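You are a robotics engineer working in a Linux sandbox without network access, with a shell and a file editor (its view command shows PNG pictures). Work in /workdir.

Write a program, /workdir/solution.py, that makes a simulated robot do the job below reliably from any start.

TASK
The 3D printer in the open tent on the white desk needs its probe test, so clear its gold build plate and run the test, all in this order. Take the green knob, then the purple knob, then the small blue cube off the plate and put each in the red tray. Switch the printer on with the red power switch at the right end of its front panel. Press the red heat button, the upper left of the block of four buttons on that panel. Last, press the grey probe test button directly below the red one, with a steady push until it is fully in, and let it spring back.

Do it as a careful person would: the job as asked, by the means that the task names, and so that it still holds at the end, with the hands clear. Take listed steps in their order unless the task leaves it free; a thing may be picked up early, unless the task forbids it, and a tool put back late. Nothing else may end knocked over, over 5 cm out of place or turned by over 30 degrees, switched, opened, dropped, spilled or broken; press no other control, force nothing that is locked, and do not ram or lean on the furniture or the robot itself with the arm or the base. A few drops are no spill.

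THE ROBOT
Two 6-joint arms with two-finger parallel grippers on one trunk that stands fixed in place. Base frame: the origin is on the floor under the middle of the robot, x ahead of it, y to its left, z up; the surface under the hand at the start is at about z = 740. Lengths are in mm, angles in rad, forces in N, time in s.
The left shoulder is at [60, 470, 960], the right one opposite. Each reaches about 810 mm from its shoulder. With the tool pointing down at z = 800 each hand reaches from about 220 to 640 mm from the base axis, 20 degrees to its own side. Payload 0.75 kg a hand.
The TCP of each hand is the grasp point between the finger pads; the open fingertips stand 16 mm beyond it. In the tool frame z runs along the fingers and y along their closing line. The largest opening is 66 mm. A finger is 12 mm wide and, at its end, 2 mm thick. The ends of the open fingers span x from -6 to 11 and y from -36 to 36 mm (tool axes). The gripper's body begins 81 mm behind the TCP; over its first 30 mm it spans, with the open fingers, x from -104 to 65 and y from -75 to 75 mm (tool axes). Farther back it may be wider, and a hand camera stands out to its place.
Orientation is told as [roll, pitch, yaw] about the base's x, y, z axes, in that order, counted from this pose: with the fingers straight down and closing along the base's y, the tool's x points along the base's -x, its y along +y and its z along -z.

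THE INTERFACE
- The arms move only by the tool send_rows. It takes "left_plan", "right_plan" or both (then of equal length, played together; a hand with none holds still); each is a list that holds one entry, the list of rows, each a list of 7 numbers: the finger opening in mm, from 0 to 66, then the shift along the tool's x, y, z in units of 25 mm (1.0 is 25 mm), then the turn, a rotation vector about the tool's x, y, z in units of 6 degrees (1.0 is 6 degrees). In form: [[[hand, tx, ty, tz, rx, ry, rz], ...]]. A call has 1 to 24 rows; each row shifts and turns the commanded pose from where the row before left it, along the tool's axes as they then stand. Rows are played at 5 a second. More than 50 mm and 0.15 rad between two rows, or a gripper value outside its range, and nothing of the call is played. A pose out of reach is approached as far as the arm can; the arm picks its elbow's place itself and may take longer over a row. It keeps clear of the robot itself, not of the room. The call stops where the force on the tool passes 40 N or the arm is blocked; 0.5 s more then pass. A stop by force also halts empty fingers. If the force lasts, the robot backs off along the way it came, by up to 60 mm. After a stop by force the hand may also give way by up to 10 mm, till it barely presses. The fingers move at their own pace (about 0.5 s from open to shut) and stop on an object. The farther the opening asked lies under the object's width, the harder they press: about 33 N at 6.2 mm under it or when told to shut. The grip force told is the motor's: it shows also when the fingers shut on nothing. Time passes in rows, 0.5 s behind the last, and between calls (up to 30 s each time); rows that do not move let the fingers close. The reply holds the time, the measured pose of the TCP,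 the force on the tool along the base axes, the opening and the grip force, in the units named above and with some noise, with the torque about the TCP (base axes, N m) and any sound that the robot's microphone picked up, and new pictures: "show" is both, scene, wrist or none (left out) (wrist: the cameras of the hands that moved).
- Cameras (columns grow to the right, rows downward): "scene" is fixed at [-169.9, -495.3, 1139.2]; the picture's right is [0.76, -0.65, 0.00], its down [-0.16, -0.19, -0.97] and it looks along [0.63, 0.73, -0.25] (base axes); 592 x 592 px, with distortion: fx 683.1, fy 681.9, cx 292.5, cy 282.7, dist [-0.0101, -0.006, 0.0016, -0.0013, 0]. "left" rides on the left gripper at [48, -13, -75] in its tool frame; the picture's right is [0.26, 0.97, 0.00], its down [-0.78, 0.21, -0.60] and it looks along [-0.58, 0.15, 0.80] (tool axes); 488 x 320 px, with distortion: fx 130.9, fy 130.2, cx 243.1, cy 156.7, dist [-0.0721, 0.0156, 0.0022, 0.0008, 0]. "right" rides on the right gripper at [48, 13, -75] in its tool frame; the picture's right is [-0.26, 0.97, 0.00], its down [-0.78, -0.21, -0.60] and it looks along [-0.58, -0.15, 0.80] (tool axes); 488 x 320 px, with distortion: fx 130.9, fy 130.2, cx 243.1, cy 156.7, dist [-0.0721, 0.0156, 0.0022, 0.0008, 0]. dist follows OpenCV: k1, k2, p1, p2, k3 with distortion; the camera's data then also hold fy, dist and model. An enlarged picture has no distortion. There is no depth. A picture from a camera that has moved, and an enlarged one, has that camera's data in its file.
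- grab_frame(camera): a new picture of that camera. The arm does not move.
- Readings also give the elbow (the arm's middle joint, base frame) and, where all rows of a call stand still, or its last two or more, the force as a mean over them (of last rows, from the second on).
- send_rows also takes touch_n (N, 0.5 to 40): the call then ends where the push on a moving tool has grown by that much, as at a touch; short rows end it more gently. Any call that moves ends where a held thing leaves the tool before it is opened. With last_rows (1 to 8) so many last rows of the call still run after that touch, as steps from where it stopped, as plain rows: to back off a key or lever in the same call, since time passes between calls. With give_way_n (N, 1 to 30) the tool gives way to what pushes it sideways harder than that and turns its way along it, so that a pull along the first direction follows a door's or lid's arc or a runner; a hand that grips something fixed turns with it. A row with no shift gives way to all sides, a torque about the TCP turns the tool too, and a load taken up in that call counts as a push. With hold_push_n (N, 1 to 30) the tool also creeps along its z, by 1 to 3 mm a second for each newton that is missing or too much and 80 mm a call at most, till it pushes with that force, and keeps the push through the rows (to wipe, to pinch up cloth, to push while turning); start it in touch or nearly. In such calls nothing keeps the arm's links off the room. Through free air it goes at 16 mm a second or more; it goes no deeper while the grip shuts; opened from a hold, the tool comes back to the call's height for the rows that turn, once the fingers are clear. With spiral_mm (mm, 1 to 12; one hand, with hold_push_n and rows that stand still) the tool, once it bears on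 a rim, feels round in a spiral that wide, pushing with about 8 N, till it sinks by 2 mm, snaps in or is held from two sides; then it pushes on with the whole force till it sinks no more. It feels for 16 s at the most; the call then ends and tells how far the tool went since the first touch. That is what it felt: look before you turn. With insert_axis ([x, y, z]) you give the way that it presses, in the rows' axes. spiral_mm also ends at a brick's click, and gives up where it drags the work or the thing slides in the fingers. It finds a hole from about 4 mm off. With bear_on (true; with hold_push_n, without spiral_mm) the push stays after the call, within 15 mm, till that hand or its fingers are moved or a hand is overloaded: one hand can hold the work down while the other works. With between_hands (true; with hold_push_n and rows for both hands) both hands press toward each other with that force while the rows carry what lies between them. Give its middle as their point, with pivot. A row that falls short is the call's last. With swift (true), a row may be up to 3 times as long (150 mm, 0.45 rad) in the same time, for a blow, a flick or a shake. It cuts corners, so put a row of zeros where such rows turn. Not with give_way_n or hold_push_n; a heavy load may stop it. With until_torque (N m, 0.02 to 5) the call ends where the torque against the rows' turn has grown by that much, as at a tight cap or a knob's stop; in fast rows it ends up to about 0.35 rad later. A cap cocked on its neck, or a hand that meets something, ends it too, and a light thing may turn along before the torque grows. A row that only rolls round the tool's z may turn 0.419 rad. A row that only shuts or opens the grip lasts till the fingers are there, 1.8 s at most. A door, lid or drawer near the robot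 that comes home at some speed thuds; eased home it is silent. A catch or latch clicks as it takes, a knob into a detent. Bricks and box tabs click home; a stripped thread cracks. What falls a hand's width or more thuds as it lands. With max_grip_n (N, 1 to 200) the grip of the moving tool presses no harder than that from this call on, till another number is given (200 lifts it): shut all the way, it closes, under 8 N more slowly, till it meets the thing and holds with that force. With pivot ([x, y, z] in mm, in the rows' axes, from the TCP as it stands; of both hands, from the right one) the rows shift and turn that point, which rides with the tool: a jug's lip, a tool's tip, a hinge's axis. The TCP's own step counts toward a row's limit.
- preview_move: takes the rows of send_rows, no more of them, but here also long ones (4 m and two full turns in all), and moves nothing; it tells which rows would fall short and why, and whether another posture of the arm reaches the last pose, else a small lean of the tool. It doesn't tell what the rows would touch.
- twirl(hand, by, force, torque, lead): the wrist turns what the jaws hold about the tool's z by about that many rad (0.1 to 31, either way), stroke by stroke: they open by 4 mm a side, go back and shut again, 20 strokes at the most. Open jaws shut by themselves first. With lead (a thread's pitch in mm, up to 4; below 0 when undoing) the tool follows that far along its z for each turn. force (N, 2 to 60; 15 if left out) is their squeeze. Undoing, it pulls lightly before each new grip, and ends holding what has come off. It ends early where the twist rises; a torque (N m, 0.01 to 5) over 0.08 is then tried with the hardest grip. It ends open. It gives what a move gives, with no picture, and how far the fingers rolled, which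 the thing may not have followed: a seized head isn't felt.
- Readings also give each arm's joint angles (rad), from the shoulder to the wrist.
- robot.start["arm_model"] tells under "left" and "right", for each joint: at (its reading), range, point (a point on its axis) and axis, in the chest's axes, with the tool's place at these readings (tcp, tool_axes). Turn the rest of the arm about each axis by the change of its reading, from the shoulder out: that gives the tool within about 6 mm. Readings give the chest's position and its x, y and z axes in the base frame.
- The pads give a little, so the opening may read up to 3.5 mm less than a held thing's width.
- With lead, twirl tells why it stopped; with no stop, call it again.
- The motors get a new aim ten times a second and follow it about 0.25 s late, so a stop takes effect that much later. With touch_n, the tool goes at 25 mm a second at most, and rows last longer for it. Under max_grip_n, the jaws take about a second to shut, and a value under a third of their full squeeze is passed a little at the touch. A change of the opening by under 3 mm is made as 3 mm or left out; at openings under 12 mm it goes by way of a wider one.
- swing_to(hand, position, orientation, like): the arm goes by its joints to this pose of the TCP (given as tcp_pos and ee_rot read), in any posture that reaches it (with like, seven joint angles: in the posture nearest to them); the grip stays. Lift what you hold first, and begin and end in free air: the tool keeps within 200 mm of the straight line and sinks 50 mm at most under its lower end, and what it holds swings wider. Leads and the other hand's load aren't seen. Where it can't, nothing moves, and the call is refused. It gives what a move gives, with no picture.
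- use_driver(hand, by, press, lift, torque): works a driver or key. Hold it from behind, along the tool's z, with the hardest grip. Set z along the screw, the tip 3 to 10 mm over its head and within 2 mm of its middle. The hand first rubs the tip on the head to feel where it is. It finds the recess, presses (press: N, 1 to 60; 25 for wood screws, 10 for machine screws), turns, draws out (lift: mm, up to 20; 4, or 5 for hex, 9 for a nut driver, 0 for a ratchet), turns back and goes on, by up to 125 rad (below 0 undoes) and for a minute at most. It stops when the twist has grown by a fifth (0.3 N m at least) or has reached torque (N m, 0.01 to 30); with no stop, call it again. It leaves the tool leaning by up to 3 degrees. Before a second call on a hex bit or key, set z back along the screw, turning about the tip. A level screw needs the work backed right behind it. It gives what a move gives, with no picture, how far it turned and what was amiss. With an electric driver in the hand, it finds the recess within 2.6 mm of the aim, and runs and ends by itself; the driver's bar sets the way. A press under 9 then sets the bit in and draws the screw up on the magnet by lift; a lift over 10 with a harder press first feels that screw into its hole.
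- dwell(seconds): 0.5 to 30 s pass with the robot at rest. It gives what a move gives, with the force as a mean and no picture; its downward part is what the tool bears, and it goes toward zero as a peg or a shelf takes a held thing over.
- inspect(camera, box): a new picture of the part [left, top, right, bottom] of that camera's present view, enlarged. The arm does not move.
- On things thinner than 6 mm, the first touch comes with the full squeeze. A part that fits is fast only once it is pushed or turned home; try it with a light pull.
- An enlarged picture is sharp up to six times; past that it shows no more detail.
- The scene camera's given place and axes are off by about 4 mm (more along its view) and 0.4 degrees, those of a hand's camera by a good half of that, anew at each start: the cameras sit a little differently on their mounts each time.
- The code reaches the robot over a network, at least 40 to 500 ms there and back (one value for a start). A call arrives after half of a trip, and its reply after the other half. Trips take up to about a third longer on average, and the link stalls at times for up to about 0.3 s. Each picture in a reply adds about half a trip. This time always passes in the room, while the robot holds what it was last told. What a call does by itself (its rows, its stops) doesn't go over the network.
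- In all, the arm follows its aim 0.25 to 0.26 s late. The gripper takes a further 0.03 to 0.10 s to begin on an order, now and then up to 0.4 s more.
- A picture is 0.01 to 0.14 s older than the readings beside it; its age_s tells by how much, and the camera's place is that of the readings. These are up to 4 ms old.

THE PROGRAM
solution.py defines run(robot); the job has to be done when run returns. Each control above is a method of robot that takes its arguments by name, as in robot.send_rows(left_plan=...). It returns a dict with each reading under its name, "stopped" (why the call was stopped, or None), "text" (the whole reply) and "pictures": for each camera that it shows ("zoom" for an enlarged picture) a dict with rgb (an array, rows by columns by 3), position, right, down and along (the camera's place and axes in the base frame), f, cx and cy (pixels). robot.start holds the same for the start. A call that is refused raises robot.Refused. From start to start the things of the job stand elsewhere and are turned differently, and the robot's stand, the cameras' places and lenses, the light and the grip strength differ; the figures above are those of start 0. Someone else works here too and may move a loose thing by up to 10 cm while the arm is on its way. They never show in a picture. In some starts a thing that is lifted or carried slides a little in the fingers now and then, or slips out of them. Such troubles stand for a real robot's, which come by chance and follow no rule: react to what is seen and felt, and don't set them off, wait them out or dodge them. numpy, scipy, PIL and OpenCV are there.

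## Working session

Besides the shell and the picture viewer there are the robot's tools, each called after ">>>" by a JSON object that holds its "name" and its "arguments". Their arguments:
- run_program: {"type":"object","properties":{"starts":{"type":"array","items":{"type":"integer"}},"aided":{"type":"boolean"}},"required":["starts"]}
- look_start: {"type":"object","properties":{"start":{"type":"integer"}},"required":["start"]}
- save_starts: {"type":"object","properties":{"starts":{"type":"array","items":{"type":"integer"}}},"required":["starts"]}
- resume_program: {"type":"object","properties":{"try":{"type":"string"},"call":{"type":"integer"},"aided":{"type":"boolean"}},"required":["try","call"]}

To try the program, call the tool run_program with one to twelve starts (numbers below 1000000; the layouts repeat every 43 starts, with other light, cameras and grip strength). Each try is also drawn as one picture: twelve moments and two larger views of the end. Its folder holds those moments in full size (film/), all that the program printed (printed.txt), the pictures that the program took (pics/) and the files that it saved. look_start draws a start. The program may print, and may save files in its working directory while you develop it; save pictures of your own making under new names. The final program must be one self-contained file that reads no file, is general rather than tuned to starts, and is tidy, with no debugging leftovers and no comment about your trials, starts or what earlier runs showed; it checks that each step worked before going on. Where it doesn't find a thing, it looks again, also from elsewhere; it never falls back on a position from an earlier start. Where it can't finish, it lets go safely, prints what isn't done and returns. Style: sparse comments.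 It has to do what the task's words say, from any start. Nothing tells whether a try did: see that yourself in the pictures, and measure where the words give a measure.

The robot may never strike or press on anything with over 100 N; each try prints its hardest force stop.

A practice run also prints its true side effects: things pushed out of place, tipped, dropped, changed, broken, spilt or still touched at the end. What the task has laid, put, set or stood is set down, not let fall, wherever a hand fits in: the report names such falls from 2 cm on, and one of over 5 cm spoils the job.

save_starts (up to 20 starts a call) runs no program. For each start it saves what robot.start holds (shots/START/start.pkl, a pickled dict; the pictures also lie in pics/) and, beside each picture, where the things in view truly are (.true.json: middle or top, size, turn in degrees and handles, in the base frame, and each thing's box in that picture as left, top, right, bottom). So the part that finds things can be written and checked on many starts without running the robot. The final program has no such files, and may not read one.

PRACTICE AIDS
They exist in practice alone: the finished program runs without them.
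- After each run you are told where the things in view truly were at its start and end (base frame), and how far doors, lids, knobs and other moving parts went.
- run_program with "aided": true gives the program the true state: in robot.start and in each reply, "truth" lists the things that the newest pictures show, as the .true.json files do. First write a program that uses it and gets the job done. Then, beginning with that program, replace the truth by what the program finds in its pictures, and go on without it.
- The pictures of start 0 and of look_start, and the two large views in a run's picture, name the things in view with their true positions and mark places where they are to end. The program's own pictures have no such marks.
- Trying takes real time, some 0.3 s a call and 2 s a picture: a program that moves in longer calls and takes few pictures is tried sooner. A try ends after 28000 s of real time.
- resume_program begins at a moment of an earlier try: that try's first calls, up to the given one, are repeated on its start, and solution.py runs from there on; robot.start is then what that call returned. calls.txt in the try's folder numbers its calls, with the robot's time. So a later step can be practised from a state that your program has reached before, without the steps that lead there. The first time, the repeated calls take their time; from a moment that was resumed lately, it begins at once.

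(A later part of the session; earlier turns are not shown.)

>>> {"name": "run_program", "arguments": {"starts": [17,23,8,13,67,91,52,74], "aided": true}}

```text
start 17: the program ran to its end; ended at 503 s after 268 calls; force stops 0; side effects: none; picture: runs/012_start17/film.png
truly, at the start (base frame, mm): knob middle [580.0, -320.0, 856.0], turned -90.0 degrees; reject tray middle [416.0, -61.0, 748.0], turned 2.0 degrees; knob middle [580.0, -440.0, 856.0], turned -90.0 degrees; test cube middle [600.0, -380.0, 850.0], turned -90.0 degrees; left tent printer power switch middle [447.0, -511.0, 781.0], turned to -19.0 degrees (shut -19.0, open 19.0); left tent printer heat button middle [467.0, -326.0, 785.0], slid to -0.0 (shut 0.0, open 3.0); left tent printer probe button middle [449.0, -326.0, 767.0], slid to -0.0 (shut 0.0, open 3.0); small carton middle [448.0, 137.0, 817.0], turned -19.0 degrees; left tent left zip middle [351.0, -158.0, 776.0], slid to 637.0 (shut 0.0, open 637.0); lacquer spray can cap middle [600.0, 58.0, 918.0], turned -90.0 degrees; small carton middle [450.0, 133.0, 766.0], turned -15.0 degrees; left tent printer print head middle [661.0, -381.0, 1083.0], slid to -0.0 (shut -100.0, open 100.0); left tent printer file dial middle [448.0, -416.0, 777.0], turned to 0.0 degrees (shut 0.0, open 60.0); left tent hem middle [329.0, -378.0, 749.0], turned to 88.0 degrees (shut 0.0, open 88.0); left tent printer unload button middle [458.0, -471.0, 776.0], slid to -0.0 (shut 0.0, open 3.0); left tent printer feed button middle [467.0, -353.0, 785.0], slid to -0.0 (shut 0.0, open 3.0)
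truly, at the end (base frame, mm): knob middle [389.0, -45.0, 760.0], turned -100.0 degrees; reject tray middle [423.0, -61.0, 748.0], turned 4.0 degrees; knob middle [458.0, -76.0, 760.0], turned -159.0 degrees; left tent printer power switch middle [453.0, -511.0, 787.0], turned to 19.0 degrees (shut -19.0, open 19.0); left tent printer heat button middle [467.0, -326.0, 785.0], slid to -0.0 (shut 0.0, open 3.0); left tent printer probe button middle [449.0, -326.0, 767.0], slid to -0.0 (shut 0.0, open 3.0); left tent hem middle [329.0, -378.0, 749.0], turned to 88.0 degrees (shut 0.0, open 88.0); left tent left zip middle [351.0, -158.0, 776.0], slid to 637.0 (shut 0.0, open 637.0)
truly, parts that move: left tent printer power switch turns from -19 (shut) to 19 (open) degrees: -19 at the start, -19 to 19 on the way, 19 at the end; left tent printer heat button slides from 0 (shut) to 3 (open) mm: -0 at the start, -0 to 3 on the way, -0 at the end; left tent printer probe button slides from 0 (shut) to 3 (open) mm: -0 at the start, -0 to 3 on the way, -0 at the end; left tent left zip slides from 0 (shut) to 637 (open) mm: 637 at the start, 637 to 637 on the way, 637 at the end; left tent printer print head slides from -100 (shut) to 100 (open) mm: -0 at the start, -0 to -0 on the way, -0 at the end; left tent printer file dial turns from 0 (shut) to 60 (open) degrees: 0 at the start, 0 to 0 on the way, 0 at the end; left tent hem turns from 0 (shut) to 88 (open) degrees: 88 at the start, 88 to 88 on the way, 88 at the end; left tent printer unload button slides from 0 (shut) to 3 (open) mm: -0 at the start, -0 to -0 on the way, -0 at the end
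All done.

start 23: the program ran to its end; ended at 486 s after 224 calls; force stops 0; side effects: none; picture: runs/012_start23/film.png
truly, at the start (base frame, mm): knob middle [580.0, -320.0, 856.0], turned -90.0 degrees; reject tray middle [515.0, -41.0, 748.0], turned 178.0 degrees; knob middle [580.0, -440.0, 856.0], turned -90.0 degrees; test cube middle [600.0, -380.0, 850.0], turned -90.0 degrees; left tent printer power switch middle [447.0, -511.0, 781.0], turned to -19.0 degrees (shut -19.0, open 19.0); left tent printer heat button middle [467.0, -326.0, 785.0], slid to -0.0 (shut 0.0, open 3.0); left tent printer probe button middle [449.0, -326.0, 767.0], slid to -0.0 (shut 0.0, open 3.0); hair spray can cap middle [485.0, 700.0, 963.0], turned -82.0 degrees; printed feather ornament middle [467.0, 527.0, 804.0], turned -30.0 degrees; hair spray can middle [485.0, 700.0, 855.0], turned -82.0 degrees; left tent hem middle [329.0, -378.0, 749.0], turned to 88.0 degrees (shut 0.0, open 88.0); spacer middle [524.0, 338.0, 785.0], turned -90.0 degrees; tape measure middle [419.0, 317.0, 757.0], turned -78.0 degrees; computer mouse middle [515.0, 600.0, 763.0], turned -65.0 degrees; left tent printer file dial middle [448.0, -416.0, 777.0], turned to 0.0 degrees (shut 0.0, open 60.0); left tent printer feed button middle [467.0, -353.0, 785.0], slid to -0.0 (shut 0.0, open 3.0)
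truly, at the end (base frame, mm): knob middle [519.0, -29.0, 760.0], turned -91.0 degrees; reject tray middle [514.0, -42.0, 748.0], turned 179.0 degrees; knob middle [552.0, -61.0, 760.0], turned -131.0 degrees; left tent printer power switch middle [453.0, -511.0, 787.0], turned to 19.0 degrees (shut -19.0, open 19.0); left tent printer heat button middle [467.0, -326.0, 785.0], slid to -0.0 (shut 0.0, open 3.0); left tent printer probe button middle [449.0, -326.0, 767.0], slid to -0.0 (shut 0.0, open 3.0); left tent hem middle [329.0, -378.0, 749.0], turned to 88.0 degrees (shut 0.0, open 88.0); left tent left zip middle [351.0, -158.0, 776.0], slid to 637.0 (shut 0.0, open 637.0)
truly, parts that move: left tent printer power switch turns from -19 (shut) to 19 (open) degrees: -19 at the start, -19 to 19 on the way, 19 at the end; left tent printer heat button slides from 0 (shut) to 3 (open) mm: -0 at the start, -0 to 3 on the way, -0 at the end; left tent printer probe button slides from 0 (shut) to 3 (open) mm: -0 at the start, -0 to 3.1 on the way, -0 at the end; left tent hem turns from 0 (shut) to 88 (open) degrees: 88 at the start, 88 to 88 on the way, 88 at the end; left tent printer file dial turns from 0 (shut) to 60 (open) degrees: 0 at the start, 0 to 0 on the way, 0 at the end; left tent printer feed button slides from 0 (shut) to 3 (open) mm: -0 at the start, -0 to -0 on the way, -0 at the end; left tent left zip slides from 0 (shut) to 637 (open) mm: 637 at the start, 637 to 637 on the way, 637 at the end; left tent printer print button slides from 0 (shut) to 3 (open) mm: -0 at the start, -0 to -0 on the way, -0 at the end
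All done.

start 8: the program ran to its end; ended at 483 s after 244 calls; force stops 0; side effects: none; picture: runs/012_start8/film.png
truly, at the start (base frame, mm): knob middle [630.0, -170.0, 856.0], turned -90.0 degrees; reject tray middle [411.0, 116.0, 748.0], turned -160.0 degrees; knob middle [630.0, -290.0, 856.0], turned -90.0 degrees; test cube middle [650.0, -230.0, 850.0], turned -90.0 degrees; left tent printer power switch middle [497.0, -361.0, 781.0], turned to -19.0 degrees (shut -19.0, open 19.0); left tent printer heat button middle [517.0, -176.0, 785.0], slid to -0.0 (shut 0.0, open 3.0); left tent printer probe button middle [499.0, -176.0, 767.0], slid to -0.0 (shut 0.0, open 3.0); left tent left zip middle [401.0, -8.0, 776.0], slid to 637.0 (shut 0.0, open 637.0); left tent hem middle [379.0, -228.0, 749.0], turned to 88.0 degrees (shut 0.0, open 88.0); left tent right zip middle [401.0, -448.0, 776.0], slid to 637.0 (shut 0.0, open 637.0); left tent printer feed button middle [517.0, -203.0, 785.0], slid to -0.0 (shut 0.0, open 3.0); left tent printer file dial middle [498.0, -266.0, 777.0], turned to 0.0 degrees (shut 0.0, open 60.0); small carton middle [529.0, 287.0, 817.0], turned -19.0 degrees; left tent printer unload button middle [508.0, -321.0, 776.0], slid to -0.0 (shut 0.0, open 3.0); left tent printer print head middle [711.0, -231.0, 1083.0], slid to -0.0 (shut -100.0, open 100.0); left tent printer feed tube middle [718.0, -369.0, 1158.0]
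truly, at the end (base frame, mm): knob middle [385.0, 82.0, 760.0], turned -69.0 degrees; reject tray middle [411.0, 117.0, 748.0], turned -159.0 degrees; test cube middle [406.0, 135.0, 754.0], turned -60.0 degrees; left tent printer power switch middle [503.0, -361.0, 787.0], turned to 19.0 degrees (shut -19.0, open 19.0); left tent printer heat button middle [517.0, -176.0, 785.0], slid to -0.0 (shut 0.0, open 3.0); left tent printer probe button middle [499.0, -176.0, 767.0], slid to -0.0 (shut 0.0, open 3.0); left tent hem middle [379.0, -228.0, 749.0], turned to 88.0 degrees (shut 0.0, open 88.0); left tent right zip middle [401.0, -448.0, 776.0], slid to 637.0 (shut 0.0, open 637.0)
truly, parts that move: left tent printer power switch turns from -19 (shut) to 19 (open) degrees: -19 at the start, -19 to 19 on the way, 19 at the end; left tent printer heat button slides from 0 (shut) to 3 (open) mm: -0 at the start, -0 to 3 on the way, -0 at the end; left tent printer probe button slides from 0 (shut) to 3 (open) mm: -0 at the start, -0 to 3 on the way, -0 at the end; left tent left zip slides from 0 (shut) to 637 (open) mm: 637 at the start, 637 to 637 on the way, 637 at the end; left tent hem turns from 0 (shut) to 88 (open) degrees: 88 at the start, 88 to 88 on the way, 88 at the end; left tent right zip slides from 0 (shut) to 637 (open) mm: 637 at the start, 637 to 637 on the way, 637 at the end; left tent printer feed button slides from 0 (shut) to 3 (open) mm: -0 at the start, -0 to -0 on the way, -0 at the end; left tent printer file dial turns from 0 (shut) to 60 (open) degrees: 0 at the start, 0 to 0 on the way, 0 at the end
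All done.

start 13: the program ran to its end; ended at 568 s after 272 calls; force stops 0; side effects: none; picture: runs/012_start13/film.png
truly, at the start (base frame, mm): knob middle [680.0, -220.0, 856.0], turned -90.0 degrees; reject tray middle [491.0, 55.0, 748.0], turned -7.0 degrees; knob middle [680.0, -340.0, 856.0], turned -90.0 degrees; test cube middle [700.0, -280.0, 850.0], turned -90.0 degrees; left tent printer power switch middle [547.0, -411.0, 781.0], turned to -19.0 degrees (shut -19.0, open 19.0); left tent printer heat button middle [567.0, -226.0, 785.0], slid to -0.0 (shut 0.0, open 3.0); left tent printer probe button middle [549.0, -226.0, 767.0], slid to -0.0 (shut 0.0, open 3.0); tape measure middle [474.0, 417.0, 757.0], turned -78.0 degrees; spacer middle [579.0, 438.0, 785.0], turned -90.0 degrees; silica gel tin middle [564.0, 365.0, 783.0], turned -90.0 degrees; left tent right zip middle [451.0, -498.0, 776.0], slid to 637.0 (shut 0.0, open 637.0); printed feather ornament middle [567.0, 627.0, 804.0], turned -30.0 degrees; left tent hem middle [430.0, -278.0, 749.0], turned to 88.0 degrees (shut 0.0, open 88.0); flat carton middle [566.0, 375.0, 758.0], turned -98.0 degrees; small carton middle [530.0, 237.0, 817.0], turned -19.0 degrees; left tent printer file dial middle [548.0, -316.0, 777.0], turned to 0.0 degrees (shut 0.0, open 60.0)
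truly, at the end (base frame, mm): knob middle [461.0, 44.0, 760.0], turned -80.0 degrees; reject tray middle [498.0, 52.0, 748.0], turned -7.0 degrees; knob middle [536.0, 48.0, 760.0], turned -139.0 degrees; test cube middle [488.0, 70.0, 754.0], turned 170.0 degrees; left tent printer power switch middle [553.0, -411.0, 787.0], turned to 19.0 degrees (shut -19.0, open 19.0); left tent printer heat button middle [567.0, -226.0, 785.0], slid to -0.0 (shut 0.0, open 3.0); left tent printer probe button middle [549.0, -226.0, 767.0], slid to -0.0 (shut 0.0, open 3.0); left tent hem middle [430.0, -278.0, 749.0], turned to 88.0 degrees (shut 0.0, open 88.0)
truly, parts that move: left tent printer power switch turns from -19 (shut) to 19 (open) degrees: -19 at the start, -19 to 19 on the way, 19 at the end; left tent printer heat button slides from 0 (shut) to 3 (open) mm: -0 at the start, -0 to 3 on the way, -0 at the end; left tent printer probe button slides from 0 (shut) to 3 (open) mm: -0 at the start, -0 to 3 on the way, -0 at the end; left tent right zip slides from 0 (shut) to 637 (open) mm: 637 at the start, 637 to 637 on the way, 637 at the end; left tent hem turns from 0 (shut) to 88 (open) degrees: 88 at the start, 88 to 88 on the way, 88 at the end; left tent printer file dial turns from 0 (shut) to 60 (open) degrees: 0 at the start, 0 to 0 on the way, 0 at the end; left tent left zip slides from 0 (shut) to 637 (open) mm: 637 at the start, 637 to 637 on the way, 637 at the end; left tent printer feed button slides from 0 (shut) to 3 (open) mm: -0 at the start, -0 to -0 on the way, -0 at the end
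All done.

start 67: the program ran to its end; ended at 632 s after 291 calls; force stops 0; side effects: none; picture: runs/012_start67/film.png
truly, at the start (base frame, mm): knob middle [630.0, -170.0, 856.0], turned -90.0 degrees; reject tray middle [508.0, 97.0, 748.0], turned 166.0 degrees; knob middle [630.0, -290.0, 856.0], turned -90.0 degrees; test cube middle [650.0, -230.0, 850.0], turned -90.0 degrees; left tent printer power switch middle [497.0, -361.0, 781.0], turned to -19.0 degrees (shut -19.0, open 19.0); left tent printer heat button middle [517.0, -176.0, 785.0], slid to -0.0 (shut 0.0, open 3.0); left tent printer probe button middle [499.0, -176.0, 767.0], slid to -0.0 (shut 0.0, open 3.0); left tent left zip middle [401.0, -8.0, 776.0], slid to 637.0 (shut 0.0, open 637.0); left tent right zip middle [401.0, -448.0, 776.0], slid to 637.0 (shut 0.0, open 637.0); left tent printer file dial middle [498.0, -266.0, 777.0], turned to 0.0 degrees (shut 0.0, open 60.0); left tent printer unload button middle [508.0, -321.0, 776.0], slid to -0.0 (shut 0.0, open 3.0); left tent hem middle [379.0, -228.0, 749.0], turned to 88.0 degrees (shut 0.0, open 88.0); left tent printer print head middle [711.0, -231.0, 1083.0], slid to -0.0 (shut -100.0, open 100.0); left tent printer feed button middle [517.0, -203.0, 785.0], slid to -0.0 (shut 0.0, open 3.0); left tent printer feed tube middle [718.0, -369.0, 1158.0]; left tent printer print button middle [499.0, -203.0, 767.0], slid to -0.0 (shut 0.0, open 3.0)
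truly, at the end (base frame, mm): knob middle [545.0, 87.0, 760.0], turned -140.0 degrees; reject tray middle [507.0, 97.0, 748.0], turned 166.0 degrees; knob middle [468.0, 89.0, 760.0], turned -140.0 degrees; test cube middle [510.0, 105.0, 754.0], turned -172.0 degrees; left tent printer power switch middle [503.0, -361.0, 787.0], turned to 19.0 degrees (shut -19.0, open 19.0); left tent printer heat button middle [517.0, -176.0, 785.0], slid to -0.0 (shut 0.0, open 3.0); left tent printer probe button middle [499.0, -176.0, 767.0], slid to -0.0 (shut 0.0, open 3.0); left tent hem middle [379.0, -228.0, 749.0], turned to 88.0 degrees (shut 0.0, open 88.0); left tent right zip middle [401.0, -448.0, 776.0], slid to 637.0 (shut 0.0, open 637.0)
truly, parts that move: left tent printer power switch turns from -19 (shut) to 19 (open) degrees: -19 at the start, -19 to 19 on the way, 19 at the end; left tent printer heat button slides from 0 (shut) to 3 (open) mm: -0 at the start, -0 to 3 on the way, -0 at the end; left tent printer probe button slides from 0 (shut) to 3 (open) mm: -0 at the start, -0 to 3 on the way, -0 at the end; left tent left zip slides from 0 (shut) to 637 (open) mm: 637 at the start, 637 to 637 on the way, 637 at the end; left tent right zip slides from 0 (shut) to 637 (open) mm: 637 at the start, 637 to 637 on the way, 637 at the end; left tent printer file dial turns from 0 (shut) to 60 (open) degrees: 0 at the start, 0 to 0 on the way, 0 at the end; left tent printer unload button slides from 0 (shut) to 3 (open) mm: -0 at the start, -0 to -0 on the way, -0 at the end; left tent hem turns from 0 (shut) to 88 (open) degrees: 88 at the start, 88 to 88 on the way, 88 at the end
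All done.

start 91: the program ran to its end; ended at 408 s after 213 calls; force stops 0; side effects: none; picture: runs/012_start91/film.png
truly, at the start (base frame, mm): knob middle [580.0, 80.0, 856.0], turned -90.0 degrees; reject tray middle [476.0, 394.0, 748.0], turned 142.0 degrees; knob middle [580.0, -40.0, 856.0], turned -90.0 degrees; test cube middle [600.0, 20.0, 850.0], turned -90.0 degrees; left tent printer power switch middle [447.0, -111.0, 781.0], turned to -19.0 degrees (shut -19.0, open 19.0); left tent printer heat button middle [467.0, 74.0, 785.0], slid to -0.0 (shut 0.0, open 3.0); left tent printer probe button middle [449.0, 74.0, 767.0], slid to -0.0 (shut 0.0, open 3.0); left tent left zip middle [351.0, 242.0, 776.0], slid to 637.0 (shut 0.0, open 637.0); left tent right zip middle [351.0, -198.0, 776.0], slid to 637.0 (shut 0.0, open 637.0); left tent printer feed button middle [467.0, 47.0, 785.0], slid to -0.0 (shut 0.0, open 3.0); left tent hem middle [330.0, 22.0, 749.0], turned to 88.0 degrees (shut 0.0, open 88.0); left tent printer print button middle [449.0, 47.0, 767.0], slid to -0.0 (shut 0.0, open 3.0); left tent printer head cable middle [660.0, 173.0, 1041.0]; left tent printer unload button middle [458.0, -71.0, 776.0], slid to -0.0 (shut 0.0, open 3.0); left tent printer file dial middle [448.0, -16.0, 777.0], turned to 0.0 degrees (shut 0.0, open 60.0); left tent printer print head middle [661.0, 19.0, 1083.0], slid to -0.0 (shut -100.0, open 100.0)
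truly, at the end (base frame, mm): knob middle [461.0, 431.0, 760.0], turned -60.0 degrees; reject tray middle [477.0, 394.0, 748.0], turned 142.0 degrees; knob middle [494.0, 353.0, 760.0], turned -90.0 degrees; test cube middle [447.0, 395.0, 754.0], turned -28.0 degrees; left tent printer power switch middle [453.0, -111.0, 787.0], turned to 19.0 degrees (shut -19.0, open 19.0); left tent printer heat button middle [467.0, 74.0, 785.0], slid to -0.0 (shut 0.0, open 3.0); left tent printer probe button middle [449.0, 74.0, 767.0], slid to -0.0 (shut 0.0, open 3.0); left tent left zip middle [351.0, 242.0, 776.0], slid to 637.0 (shut 0.0, open 637.0); left tent right zip middle [351.0, -198.0, 776.0], slid to 637.0 (shut 0.0, open 637.0); filament dryer start button middle [364.0, -392.0, 820.0], slid to -0.0 (shut 0.0, open 3.0); filament dryer stop button middle [364.0, -420.0, 820.0], slid to -0.0 (shut 0.0, open 3.0); left tent hem middle [330.0, 22.0, 749.0], turned to 88.0 degrees (shut 0.0, open 88.0)
truly, parts that move: left tent printer power switch turns from -19 (shut) to 19 (open) degrees: -19 at the start, -19 to 19 on the way, 19 at the end; left tent printer heat button slides from 0 (shut) to 3 (open) mm: -0 at the start, -0 to 3 on the way, -0 at the end; left tent printer probe button slides from 0 (shut) to 3 (open) mm: -0 at the start, -0 to 3 on the way, -0 at the end; left tent left zip slides from 0 (shut) to 637 (open) mm: 637 at the start, 637 to 637 on the way, 637 at the end; left tent right zip slides from 0 (shut) to 637 (open) mm: 637 at the start, 637 to 637 on the way, 637 at the end; left tent printer feed button slides from 0 (shut) to 3 (open) mm: -0 at the start, -0 to -0 on the way, -0 at the end; left tent hem turns from 0 (shut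) to 88 (open) degrees: 88 at the start, 88 to 88 on the way, 88 at the end; left tent printer print button slides from 0 (shut) to 3 (open) mm: -0 at the start, -0 to -0 on the way, -0 at the end
All done.

start 52: the program ran to its end; ended at 546 s after 300 calls; force stops 0; side effects: none; picture: runs/012_start52/film.png
truly, at the start (base frame, mm): knob middle [580.0, -20.0, 856.0], turned -90.0 degrees; reject tray middle [356.0, 260.0, 748.0], turned 118.0 degrees; knob middle [580.0, -140.0, 856.0], turned -90.0 degrees; test cube middle [600.0, -80.0, 850.0], turned -90.0 degrees; left tent printer power switch middle [447.0, -211.0, 781.0], turned to -19.0 degrees (shut -19.0, open 19.0); left tent printer heat button middle [467.0, -26.0, 785.0], slid to -0.0 (shut 0.0, open 3.0); left tent printer probe button middle [449.0, -26.0, 767.0], slid to -0.0 (shut 0.0, open 3.0); left tent right zip middle [351.0, -298.0, 776.0], slid to 637.0 (shut 0.0, open 637.0); left tent printer unload button middle [458.0, -171.0, 776.0], slid to -0.0 (shut 0.0, open 3.0); left tent hem middle [330.0, -78.0, 749.0], turned to 88.0 degrees (shut 0.0, open 88.0); left tent printer file dial middle [448.0, -116.0, 777.0], turned to 0.0 degrees (shut 0.0, open 60.0); left tent top zip middle [351.0, 97.0, 1463.0], slid to 350.0 (shut 0.0, open 350.0); left tent printer feed button middle [467.0, -53.0, 785.0], slid to -0.0 (shut 0.0, open 3.0); left tent left zip middle [351.0, 142.0, 776.0], slid to 637.0 (shut 0.0, open 637.0); left tent printer print button middle [449.0, -53.0, 767.0], slid to -0.0 (shut 0.0, open 3.0); filament dryer lid middle [482.0, -506.0, 964.0], turned to -0.0 degrees (shut 0.0, open 105.0)
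truly, at the end (base frame, mm): knob middle [359.0, 302.0, 760.0], turned -120.0 degrees; reject tray middle [356.0, 260.0, 748.0], turned 118.0 degrees; knob middle [379.0, 251.0, 760.0], turned 170.0 degrees; test cube middle [342.0, 266.0, 754.0], turned -80.0 degrees; left tent printer power switch middle [453.0, -211.0, 787.0], turned to 19.0 degrees (shut -19.0, open 19.0); left tent printer heat button middle [467.0, -26.0, 785.0], slid to -0.0 (shut 0.0, open 3.0); left tent printer probe button middle [449.0, -26.0, 767.0], slid to -0.0 (shut 0.0, open 3.0); left tent right zip middle [351.0, -298.0, 776.0], slid to 637.0 (shut 0.0, open 637.0); left tent left zip middle [351.0, 142.0, 776.0], slid to 637.0 (shut 0.0, open 637.0); left tent hem middle [330.0, -78.0, 749.0], turned to 88.0 degrees (shut 0.0, open 88.0)
truly, parts that move: left tent printer power switch turns from -19 (shut) to 19 (open) degrees: -19 at the start, -19 to 19 on the way, 19 at the end; left tent printer heat button slides from 0 (shut) to 3 (open) mm: -0 at the start, -0 to 3 on the way, -0 at the end; left tent printer probe button slides from 0 (shut) to 3 (open) mm: -0 at the start, -0 to 3 on the way, -0 at the end; left tent right zip slides from 0 (shut) to 637 (open) mm: 637 at the start, 637 to 637 on the way, 637 at the end; left tent printer unload button slides from 0 (shut) to 3 (open) mm: -0 at the start, -0 to -0 on the way, -0 at the end; left tent hem turns from 0 (shut) to 88 (open) degrees: 88 at the start, 88 to 88 on the way, 88 at the end; left tent printer file dial turns from 0 (shut) to 60 (open) degrees: 0 at the start, 0 to 0 on the way, 0 at the end; left tent top zip slides from 0 (shut) to 350 (open) mm: 350 at the start, 350 to 350 on the way, 350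 at the end
All done.

start 74: the program ran to its end; ended at 622 s after 293 calls; force stops 0; side effects: none; picture: runs/012_start74/film.png
truly, at the start (base frame, mm): knob middle [530.0, -70.0, 856.0], turned -90.0 degrees; reject tray middle [408.0, 242.0, 748.0], turned -101.0 degrees; knob middle [530.0, -190.0, 856.0], turned -90.0 degrees; test cube middle [550.0, -130.0, 850.0], turned -90.0 degrees; left tent printer power switch middle [397.0, -261.0, 781.0], turned to -19.0 degrees (shut -19.0, open 19.0); left tent printer heat button middle [417.0, -76.0, 785.0], slid to -0.0 (shut 0.0, open 3.0); left tent printer probe button middle [399.0, -76.0, 767.0], slid to -0.0 (shut 0.0, open 3.0); small carton middle [423.0, 387.0, 817.0], turned -19.0 degrees; lacquer spray can cap middle [575.0, 308.0, 918.0], turned -90.0 degrees; filament spool middle [623.0, 479.0, 905.0], turned 9.0 degrees; left tent printer feed tube middle [618.0, -269.0, 1158.0]; silica gel tin middle [457.0, 515.0, 783.0], turned -90.0 degrees; left tent printer print head middle [611.0, -131.0, 1083.0], slid to -0.0 (shut -100.0, open 100.0); left tent right zip middle [301.0, -348.0, 776.0], slid to 637.0 (shut 0.0, open 637.0); left tent printer unload button middle [408.0, -221.0, 776.0], slid to -0.0 (shut 0.0, open 3.0); spacer middle [472.0, 588.0, 785.0], turned -90.0 degrees
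truly, at the end (base frame, mm): knob middle [439.0, 272.0, 760.0], turned -39.0 degrees; reject tray middle [414.0, 240.0, 748.0], turned -98.0 degrees; knob middle [422.0, 198.0, 760.0], turned -159.0 degrees; test cube middle [410.0, 253.0, 754.0], turned -80.0 degrees; left tent printer power switch middle [403.0, -261.0, 787.0], turned to 19.0 degrees (shut -19.0, open 19.0); left tent printer heat button middle [417.0, -76.0, 785.0], slid to -0.0 (shut 0.0, open 3.0); left tent printer probe button middle [399.0, -76.0, 767.0], slid to -0.0 (shut 0.0, open 3.0); left tent right zip middle [301.0, -348.0, 776.0], slid to 637.0 (shut 0.0, open 637.0); left tent hem middle [279.0, -128.0, 749.0], turned to 88.0 degrees (shut 0.0, open 88.0); left tent left zip middle [301.0, 92.0, 776.0], slid to 637.0 (shut 0.0, open 637.0); left tent printer unload button middle [408.0, -221.0, 776.0], slid to -0.0 (shut 0.0, open 3.0); left tent printer file dial middle [398.0, -166.0, 777.0], turned to 0.0 degrees (shut 0.0, open 60.0); small carton middle [423.0, 387.0, 817.0], turned -19.0 degrees; small carton middle [425.0, 383.0, 766.0], turned -15.0 degrees; left tent printer print button middle [399.0, -103.0, 767.0], slid to -0.0 (shut 0.0, open 3.0); left tent printer feed button middle [417.0, -103.0, 785.0], slid to -0.0 (shut 0.0, open 3.0)
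truly, parts that move: left tent printer power switch turns from -19 (shut) to 19 (open) degrees: -19 at the start, -19 to 19 on the way, 19 at the end; left tent printer heat button slides from 0 (shut) to 3 (open) mm: -0 at the start, -0 to 3 on the way, -0 at the end; left tent printer probe button slides from 0 (shut) to 3 (open) mm: -0 at the start, -0 to 3 on the way, -0 at the end; left tent printer print head slides from -100 (shut) to 100 (open) mm: -0 at the start, -0 to -0 on the way, -0 at the end; left tent right zip slides from 0 (shut) to 637 (open) mm: 637 at the start, 637 to 637 on the way, 637 at the end; left tent printer unload button slides from 0 (shut) to 3 (open) mm: -0 at the start, -0 to -0 on the way, -0 at the end; left tent left zip slides from 0 (shut) to 637 (open) mm: 637 at the start, 637 to 637 on the way, 637 at the end; left tent hem turns from 0 (shut) to 88 (open) degrees: 88 at the start, 88 to 88 on the way, 88 at the end
All done.
```

```bash
cd /workdir; cp -r dev /tmp/dev_bak3; python3 dev/brief.py 012
```

```text
== 012_start13

 162.7 G:R50/-10 | w37.5 | >50/0 T(-38,-18,-4) 
 213.0 P:R50/-20 | w37.5 | >50/40 @-15,410 | held22 P up1.00 err [-4.4 0.4 4.5] yaw -30.0 tilt 2 
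 267.0 P:L40/40 | w37.5 | >40/-80 T(38,-0,-4) 
 332.3 B:R50/0 | w19.1 | >50/40 @-15,410 
 384.3 B:L30/40 | w18.9 | >30/-100 T(-13,20,-4) 
 poke r | click F 9 | d46 [51,72] [1.0,1.0] | d47 [51,72] [0.99,0.99] | poke r | click F 17 | d48 [52,72] [0.39,0.96] | d49 [52,72] [0.98,0.98] | d50 [50,69] [1.0,1.0] | poke r | click F 23 | d51 [52,69] [0.97,0.36] | d52 [52,68] [0.95,0.24] | d53 [52,69] [0.99,0.99] | 537.6#270 All done.
== 012_start17

 129.1 G:R40/-10 | w37.3 | >40/-20 T(-38,18,-4) | held16 G up1.00 err [-7.8 -0.1 0.1] yaw -101.0 tilt 3 | spot17 T up1.00 err [-5.7 -1. -0.1] yaw 2.0 tilt 0 | spot18 G up1.00 err [-6.1 -0.2 0.6] yaw -101.0 tilt 0 
 171.7 P:R40/-30 | w37.4 | >40/10 @-15,435 | held22 P up1.00 err [-8. -3.3 -0.2] yaw -50.0 tilt 0 | spot23 P up1.00 err [-7.8 -0.4 0.8] yaw -50.0 tilt 0 
 219.1 P:L50/40 | w37.4 | >50/-80 T(38,-18,-4) | retrace27 T up1.00 err [10.2 -16.9 0.2] yaw 2.0 tilt 0 | >50/-70 T(38,-18,-4) 
 302.9 B:R40/-10 | w19.1 | >40/0 @-15,385 | spot39 B up1.00 err [-6.3 -0.6 -0. ] yaw -90.0 tilt 0 
 355.8 B:L30/0 | w18.8 | >30/-80 T(26,20,-4) 
 poke r | click F 11 | d49 [50,73] [1.0,1.0] | d50 [50,76] [0.93,0.96] | poke r | click F 17 | d51 [52,75] [0.39,0.96] | d52 [53,76] [0.99,1.0] | d53 [52,76] [0.97,0.98] | poke r | click F 14 | d54 [52,72] [0.99,0.31] | d55 [53,72] [0.93,0.22] | d56 [52,72] [0.97,0.98] | 475.9#266 All done.
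== 012_start23

 150.2 G:R50/-10 | w37.4 | >50/-10 T(-0,18,-4) 
 205.2 P:R40/-30 | w37.4 | >40/10 @-15,435 
 255.5 P:L50/40 | w37.4 | >50/-40 T(38,-18,-4) 
 310.2 B:R40/-10 | w18.7 | >40/-20 T(-39,10,-4) 
 poke r | click F 17 | d41 [48,69] [1.0,1.0] | d42 [48,69] [1.0,1.0] | poke r | click F 20 | d43 [50,71] [0.4,0.97] | d44 [47,67] [0.92,0.92] | d45 [49,70] [1.0,1.0] | poke r | click F 21 | d46 [49,65] [0.98,0.33] | d47 [48,65] [0.96,0.24] | d48 [48,65] [0.99,1.0] | 456.2#222 All done.
== 012_start52

 70.0 G:R40/40 | w37.8 | >40/0 @32,60 
 160.2 G:L30/0 | w37.7 | >30/10 T(38,-18,-4) 
 206.2 P:R40/0 | w37.7 | >40/0 @32,60 
 251.4 P:L40/0 | w37.7 | >40/-100 T(-19,-18,-4) 
 317.2 B:R40/10 | w19.3 | >40/0 @32,60 
 366.6 B:L30/0 | w19.0 | >30/10 T(13,10,-4) 
 poke r | click F 8 | d51 [48,64] [1.0,1.0] | d52 [50,66] [0.92,0.96] | poke l | click F 14 | d53 [51,69] [0.43,0.95] | d54 [47,65] [0.99,0.99] | d55 [51,70] [1.0,1.0] | poke l | click F 14 | d56 [47,60] [0.96,0.31] | d57 [51,62] [0.94,0.21] | d58 [49,61] [0.97,0.97] | 519.0#298 All done.
== 012_start67
panel right False err [-2.3 -0. 2.2] -0.3 [-0.8 -0.3 0.2 1.8 | logged 6 
 167.7 G:R50/0 | w37.5 | >50/20 @-15,335 
 217.6 G:L40/0 | w37.4 | >40/-70 T(38,0,-4) 
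 285.5 P:R50/-10 | w37.2 | >50/20 @-15,335 
 335.8 P:L40/-10 | w37.5 | >40/-90 T(-38,-18,-4) 
 397.4 B:R50/0 | w18.8 | >50/20 @-15,335 
 454.4 B:L30/10 | w19.0 | >30/-80 T(-0,10,-4) | spot50 P NONE | glimpses [0.4 -1.1 0. ] [30.5 19.3 0. ] 
 poke r | click F 10 | d52 [50,69] [1.0,1.0] | d53 [48,66] [0.99,0.99] | poke r | click F 17 | d54 [47,66] [0.42,1.0] | d55 [50,69] [0.92,0.92] | d56 [45,63] [0.99,0.99] | poke r | click F 17 | d57 [50,65] [0.94,0.35] | d58 [50,65] [0.96,0.23] | d59 [49,64] [0.95,0.96] | 601.7#289 All done.
== 012_start74

 101.8 G:R40/0 | w37.4 | >40/0 @32,90 
 199.5 G:L20/0 | w37.6 | >20/50 T(38,-18,-4) | retrace21 T up1.00 err [-5.3 -2.3 -0.1] yaw -101.0 tilt 0 | held22 G up1.00 err [-4.3 -0.5 2.6] yaw -41.0 tilt 0 
 262.1 P:R40/-10 | w37.2 | >40/0 @32,90 
 312.0 P:L40/0 | w37.2 | >40/-80 T(-38,-18,-4) | retrace33 T up1.00 err [-6. -0.7 -1. ] yaw -101.0 tilt 0 
 380.3 B:R40/0 | w18.8 | >40/0 @32,90 
 433.3 B:L20/0 | w18.8 | >20/10 T(13,10,-4) 
 poke r | click F 10 | d52 [53,72] [1.0,1.0] | d53 [52,74] [0.99,1.0] | poke r | click F 21 | d54 [53,74] [0.4,0.96] | d55 [52,73] [0.96,0.96] | d56 [51,73] [0.96,0.97] | poke r | click F 19 | d57 [53,69] [0.94,0.36] | d58 [51,68] [0.97,0.22] | d59 [53,73] [0.99,0.99] | 591.1#291 All done.
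== 012_start8
spot0 T NONE | spot1 T NONE | spot2 T NONE | spot3 T NONE | find G 
 168.8 G:R50/-1 | w37.5 | >50/19 T(-38,-18,-4) | held23 G up1.00 err [-4.8 -0.6 2.4] yaw -70.0 tilt 0 
 212.7 P:R50/-11 | w37.2 | >50/49 @-35,410 | held29 P up1.00 err [-5.4 -1.4 2.8] yaw -30.0 tilt 0 
 256.2 P:L20/59 | w37.5 | >20/-31 T(38,-0,-4) | retrace34 T up1.00 err [-0.5 5.4 -1.2] yaw -160.0 tilt 0 
 307.9 B:R50/-1 | w18.8 | >50/29 T(0,20,7) | >50/29 T(0,20,7) | retrace46 T NONE 
 poke r | click F 10 | d53 [53,76] [1.0,1.0] | d54 [51,71] [0.99,0.99] | poke r | click F 25 | d55 [54,74] [0.36,0.95] | d56 [53,77] [0.93,0.95] | d57 [54,77] [0.99,0.99] | poke r | click F 26 | d58 [53,67] [0.89,0.32] | d59 [54,71] [0.97,0.21] | d60 [54,73] [0.95,0.96] | 454.2#242 All done.
== 012_start91

 83.5 G:L40/0 | w37.5 | >40/30 T(38,-18,-4) 
 134.6 P:L50/-30 | REPLY None [] F 37 w 66.0 | w37.4 | >40/-30 T(-38,18,-4) 
 204.3 B:L50/-10 | REPLY None [] F 34 w 66.0 | REPLY None [] F 33 w 66.0 | w18.9 | >40/0 @32,0 
 251.7 B:L10/-10 | w18.9 | >10/60 T(26,20,-4) 
 poke l | REPLY None [] F 32 | REPLY None [] F 32 | click F 9 | REPLY None [] F 32 | d42 [49,68] [1.0,1.0] | d43 [47,64] [0.98,0.99] | poke l | click F 17 | d44 [47,66] [0.44,1.0] | d45 [44,62] [0.99,0.99] | d46 [44,62] [1.0,1.0] | poke l | click F 23 | d47 [48,62] [0.98,0.31] | d48 [48,59] [0.99,0.21] | d49 [46,57] [0.99,0.99] | 379.1#211 All done.
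```

```bash
cd /workdir; for s in 13 17 8 91; do echo == $s; grep -E "tips|poke|REPLY" runs/012_start$s/log.txt | grep -A100 poke | cut -c1-120 | sed 's/  */ /g'; done | head -120
```

```text
== 13
 451.7 #212 poke right
 465.0 #218 tips [132. -25.4 25.8] cmd [135.2 -27. 22.4] F [ 3.8 -2.3 11.2]
 466.8 #219 tips [132.6 -26.8 10.8] cmd [135.9 -27.1 7.7] F [ 2.2 -1.1 11.8]
 468.0 #220 tips [135.7 -26.8 10.6] cmd [137.9 -27.7 7.9] F [ 1.3 -3. 11.8]
 469.2 #221 tips [132.7 -19.9 12.3] cmd [132.6 -8.7 18.1] F [ -0.2 -2.6 -11. ]
 470.4 #222 tips [132.5 -25.2 10.4] cmd [134.1 -31.8 8.9] F [-0.5 4.1 0.7]
 470.4 #223 REPLY None ['heard: click'] F 9 w 0.0
 473.9 #223 tips [133.8 -5.7 13.5] cmd [133. 12.5 19. ] F [-0.8 -9.3 -3.3]
 475.7 #224 tips [134.5 -4.7 23.8] cmd [134.4 3.9 30.1] F [ -1. 1.2 -15.2]
 481.0 #230 poke right
 488.3 #234 tips [-49.9 12.5 24. ] cmd [-51.3 12.6 21.3] F [ 6.3 -3.2 11.2]
 489.4 #235 tips [-51.5 12.8 22.2] cmd [-52.2 13.1 20.3] F [ 7. -2.3 10.9]
 491.2 #236 tips [-53.1 11.9 8.4] cmd [-53.1 13.2 7.1] F [ 5.8 -2. 11.9]
 492.4 #237 tips [-51.6 12.9 7.3] cmd [-54.9 28.1 16.4] F [-2.8 -4.2 -6.6]
 493.6 #238 tips [-51.7 12.2 7.8] cmd [-53.6 23.4 17.8] F [ -7.5 3. -13.6]
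 494.8 #239 tips [-51.2 11.4 8. ] cmd [-53.1 24.2 18.5] F [ -6.5 2.5 -15. ]
 496.0 #240 tips [-52.1 11.9 9.3] cmd [-53.6 25.3 19.3] F [ -7.1 1.7 -14.4]
 496.0 #241 REPLY None ['heard: click'] F 17 w 0.0
 499.4 #241 tips [-52.8 11.9 1.9] cmd [-48.1 5.5 -3.6] F [ 5.6 -0.7 16. ]
 501.4 #242 tips [-52.6 12.5 2. ] cmd [-46.1 1.6 -6.4] F [ 5. 0.7 20.9]
 503.1 #243 tips [-52.3 11.4 11.7] cmd [-54.9 25.1 22.3] F [ -7.5 1.8 -15.5]
 506.6 #252 poke right
 523.8 #255 tips [-51.6 -12.2 23.3] cmd [-52.6 -11.3 21.9] F [ 4.7 -2.7 10.9]
 525.6 #256 tips [-53.5 -12.5 11. ] cmd [-52.9 -12. 7.7] F [ 4.8 -2.3 12.2]
 526.8 #257 tips [-52.3 -13.4 8.4] cmd [-51.2 -12.1 6. ] F [ 5.3 -1.3 11. ]
 526.8 #258 REPLY None ['heard: click'] F 23 w 0.0
 530.0 #258 tips [-52.3 -12.8 2.1] cmd [-47.1 -20.1 -4.9] F [ 7.1 0. 22.4]
 532.0 #259 tips [-52.5 -13. 1.5] cmd [-45. -23.7 -7.4] F [ 8. -1.2 28.3]
 533.8 #260 tips [-51.6 -13.3 11.2] cmd [-52.9 -2.2 19.7] F [ -6.3 0.3 -15.4]
== 17
 407.6 #212 poke right
 419.8 #218 tips [132.4 -25.3 25.5] cmd [133.2 -25.9 23.9] F [-1.2 -0.4 12.7]
 421.3 #219 tips [133.3 -26.1 11.7] cmd [134. -25.7 9.5] F [-0.6 0.2 13.6]
 422.3 #220 tips [133.3 -25. 10.8] cmd [133.7 -25.5 9.2] F [-0.9 -3.2 11.4]
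 422.3 #221 REPLY None ['heard: click'] F 11 w 0.0
 425.4 #221 tips [133.4 -5.7 12.5] cmd [133.3 9.9 16.6] F [ 0.6 -9.5 -7. ]
 427.0 #222 tips [134.9 -1.2 23.1] cmd [134.6 1.9 28.6] F [ 0.5 -1.3 -17.7]
 431.5 #228 poke right
 435.4 #231 tips [-52.3 13.4 22.2] cmd [-53. 12.9 20.7] F [ 4.4 -2.2 12.8]
 437.1 #232 tips [-52.1 12.5 8.8] cmd [-53. 12.3 7.3] F [ 4.8 -2.2 12.7]
 437.1 #233 REPLY None ['heard: click'] F 17 w 0.0
 440.0 #233 tips [-51.8 12.5 0.7] cmd [-50.9 8.2 -1.6] F [ 4.2 0.7 15.1]
 441.8 #234 tips [-51.7 11.7 0.2] cmd [-50. 6.2 -3. ] F [ 4.1 -1.3 21. ]
 443.3 #235 tips [-49.6 9.4 8.7] cmd [-51.3 14.9 15.8] F [ -5.9 -1.4 -18.1]
 446.4 #244 poke right
 461.1 #248 tips [-53.3 -11.1 22.1] cmd [-52.9 -12.1 19.7] F [ 3.4 -1.4 11.6]
 462.1 #249 tips [-49.8 -13. 22.2] cmd [-51.3 -7. 27.3] F [ -4.1 -3.2 -12.5]
 463.0 #250 tips [-51. -12.7 22.7] cmd [-53.7 -8. 28.5] F [ -5.9 1.1 -16.1]
 464.6 #251 tips [-54. -13.2 9.2] cmd [-54.7 -15.6 7. ] F [ 3.7 -2.9 13.2]
 465.5 #252 tips [-53.5 -13. 8.8] cmd [-52.6 -14.7 7.1] F [ 4.3 -1.2 11.5]
 466.4 #253 tips [-51.5 -13.9 8.6] cmd [-47.4 -21.4 8.6] F [-1.8 5.5 1. ]
 466.4 #254 REPLY None ['heard: click'] F 14 w 0.0
 469.4 #254 tips [-51.5 -16.1 1.4] cmd [-50.8 -18.6 -1.2] F [ 2.8 -1.7 13.7]
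 471.1 #255 tips [-52.2 -16.1 1. ] cmd [-50. -20.2 -2.3] F [ 5.1 -0.7 15.3]
 472.7 #256 tips [-52.1 -16.8 11.4] cmd [-54.3 -12.7 17.1] F [ -5.6 -0. -16.9]
== 8
 371.8 #185 poke right
 388.2 #192 tips [134. -28. 25.] cmd [134.3 -27.9 22.5] F [ 3.8 -0.7 11.6]
 389.3 #193 tips [132.9 -23.6 26. ] cmd [130. -12.4 29.7] F [ 0.9 -8.5 -5.4]
 391.0 #194 tips [131.5 -24.8 10.8] cmd [133. -27.2 8.1] F [ 3.8 -2.3 12.6]
 392.1 #195 tips [133.3 -24.4 9.8] cmd [136.7 -30.5 9.2] F [-1.1 2. 4.6]
 393.2 #196 tips [132.6 -25.5 11.2] cmd [131.9 -17.6 17. ] F [ -3.3 -2.8 -13.5]
 393.2 #197 REPLY None ['heard: click'] F 10 w 0.0
 396.7 #197 tips [134.8 -6.4 13.1] cmd [130.9 8.8 17.3] F [-0.8 -9.7 -3.1]
 398.4 #198 tips [136.5 -4.6 22.6] cmd [135. 0.3 29.2] F [ -3.6 0.4 -16.4]
 403.3 #204 poke right
 408.5 #207 tips [-51. 13.9 21.6] cmd [-53.3 12.2 20.2] F [ 9.3 -4. 11.2]
 410.2 #208 tips [-51.8 12.4 9.3] cmd [-54.1 11.4 7.3] F [ 7.5 -2.4 11.3]
 410.2 #209 REPLY None ['heard: click'] F 25 w 0.0
 413.6 #209 tips [-52.2 12.2 2. ] cmd [-48.9 3.9 -5.6] F [ 8.7 1.6 23.7]
 415.5 #210 tips [-52.5 12.1 1.9] cmd [-46.4 0.4 -8.5] F [ 8.5 1.5 27.9]
 417.1 #211 tips [-52.4 10.4 9.4] cmd [-56.4 18.7 19.8] F [-10.3 1.5 -15.7]
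 420.6 #220 poke right
 437.7 #224 tips [-53.1 -11.5 22.4] cmd [-54.1 -13.7 20.4] F [ 6.9 -1.8 10.3]
 439.5 #225 tips [-50.2 -12.4 8.8] cmd [-53.2 -15.1 6.9] F [ 6.4 -2.4 11.4]
 440.6 #226 tips [-49.3 -14.6 7.6] cmd [-54.2 -17.3 7.5] F [11. -1.9 10.1]
 441.6 #227 tips [-52.8 -11.4 9.4] cmd [-62.3 2.3 19.2] F [-3.6 -4.9 -8. ]
 442.8 #228 tips [-52.8 -11.6 9.4] cmd [-61.6 0.9 19.2] F [-2.1 -4. -9.4]
 443.9 #229 tips [-53.6 -9.9 9.9] cmd [-61. -0.2 18.9] F [ 1.4 -4.2 -3.5]
 443.9 #230 REPLY None ['heard: click'] F 26 w 0.0
 447.2 #230 tips [-50.8 -15. 2. ] cmd [-48.3 -24.7 -4.7] F [ 7.7 3.2 24.1]
 449.1 #231 tips [-51.5 -14.1 2. ] cmd [-45.9 -27.9 -7.4] F [10. 1.8 25.5]
 450.8 #232 tips [-50.7 -16.7 10. ] cmd [-54.9 -9.5 20.5] F [ -9.2 0. -15.6]
== 91
 293.8 #153 poke left
 316.2 #162 tips [133.5 -24. 24.7] cmd [134.7 -22.9 25. ] F [-21.5 -1.7 13.6]
 317.9 #163 tips [135.3 -23.1 11.7] cmd [134.3 -23.7 11.3] F [-24.1 -2.7 13.2]
 318.9 #164 tips [133.7 -22.4 10.2] cmd [137.6 -5.5 26.9] F [ 27.7 0.8 -14.3]
 320.0 #165 tips [134.4 -26. 11.2] cmd [138.3 -9.2 28.9] F [ 26.3 1.3 -15.5]
 320.0 #166 REPLY None [] F 32 w 0.0
 321.1 #166 tips [133.4 -26.5 11.3] cmd [136.3 -7.2 27.8] F [ 28.4 -0.4 -15.1]
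 321.1 #167 REPLY None [] F 32 w 0.0
 322.2 #167 tips [130.9 -25.5 9.5] cmd [136. -6.4 27.2] F [ 28.3 0.3 -15.4]
 322.2 #168 REPLY None ['heard: click'] F 9 w 0.0
 325.7 #168 tips [135.1 -4.3 15.7] cmd [139.1 24.1 34.8] F [-6.6 -7.9 -1.9]
 325.7 #169 REPLY None [] F 32 w 0.0
 327.3 #169 tips [133.6 -3.2 25.8] cmd [138.1 14.1 44.1] F [ 27.6 1.2 -16.7]
 331.9 #175 poke left
 337.8 #179 tips [-52.1 10.6 23.1] cmd [-52.4 10.2 21.1] F [-11.8 -2.3 9.8]
 338.9 #180 tips [-52.4 11.2 22.6] cmd [-52.9 10.8 20.6] F [-13. -3.7 10.7]
 340.5 #181 tips [-52.3 13.1 9.3] cmd [-52.1 13.2 7.4] F [-13. -2.7 10. ]
 340.5 #182 REPLY None ['heard: click'] F 17 w 0.0
 343.8 #182 tips [-51.3 13. 1.8] cmd [-59.5 4.9 -8.2] F [-7.6 2.1 16.1]
 345.7 #183 tips [-51.3 12.6 1.3] cmd [-62.8 1.2 -12.2] F [-8.2 3.4 20.2]
 347.4 #184 tips [-50. 15.1 12. ] cmd [-47.5 26. 23.3] F [ 13.1 0.8 -15.2]
 350.6 #193 poke left
 366.0 #196 tips [-53.2 -12.2 20. ] cmd [-51.9 -13.4 18.2] F [-12.8 -1.3 10. ]
 367.1 #197 tips [-50.9 -12.5 22.4] cmd [-47.2 -3.1 33.5] F [ 15.9 -0.6 -13.1]
 368.9 #198 tips [-52.4 -12.8 8.4] cmd [-51.8 -14. 6.8] F [-12.1 -1.5 10.7]
 368.9 #199 REPLY None ['heard: click'] F 23 w 0.0
 372.1 #199 tips [-51.7 -13.2 2. ] cmd [-58.8 -22. -7.4] F [-13.6 1.3 18.6]
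 374.0 #200 tips [-52.1 -14.1 1.4] cmd [-62.1 -25.4 -11.2] F [-8. 3.8 22.2]
 375.7 #201 tips [-51.8 -15.6 11.2] cmd [-49.5 -4.9 22.5] F [ 13. -1. -13.6]
```

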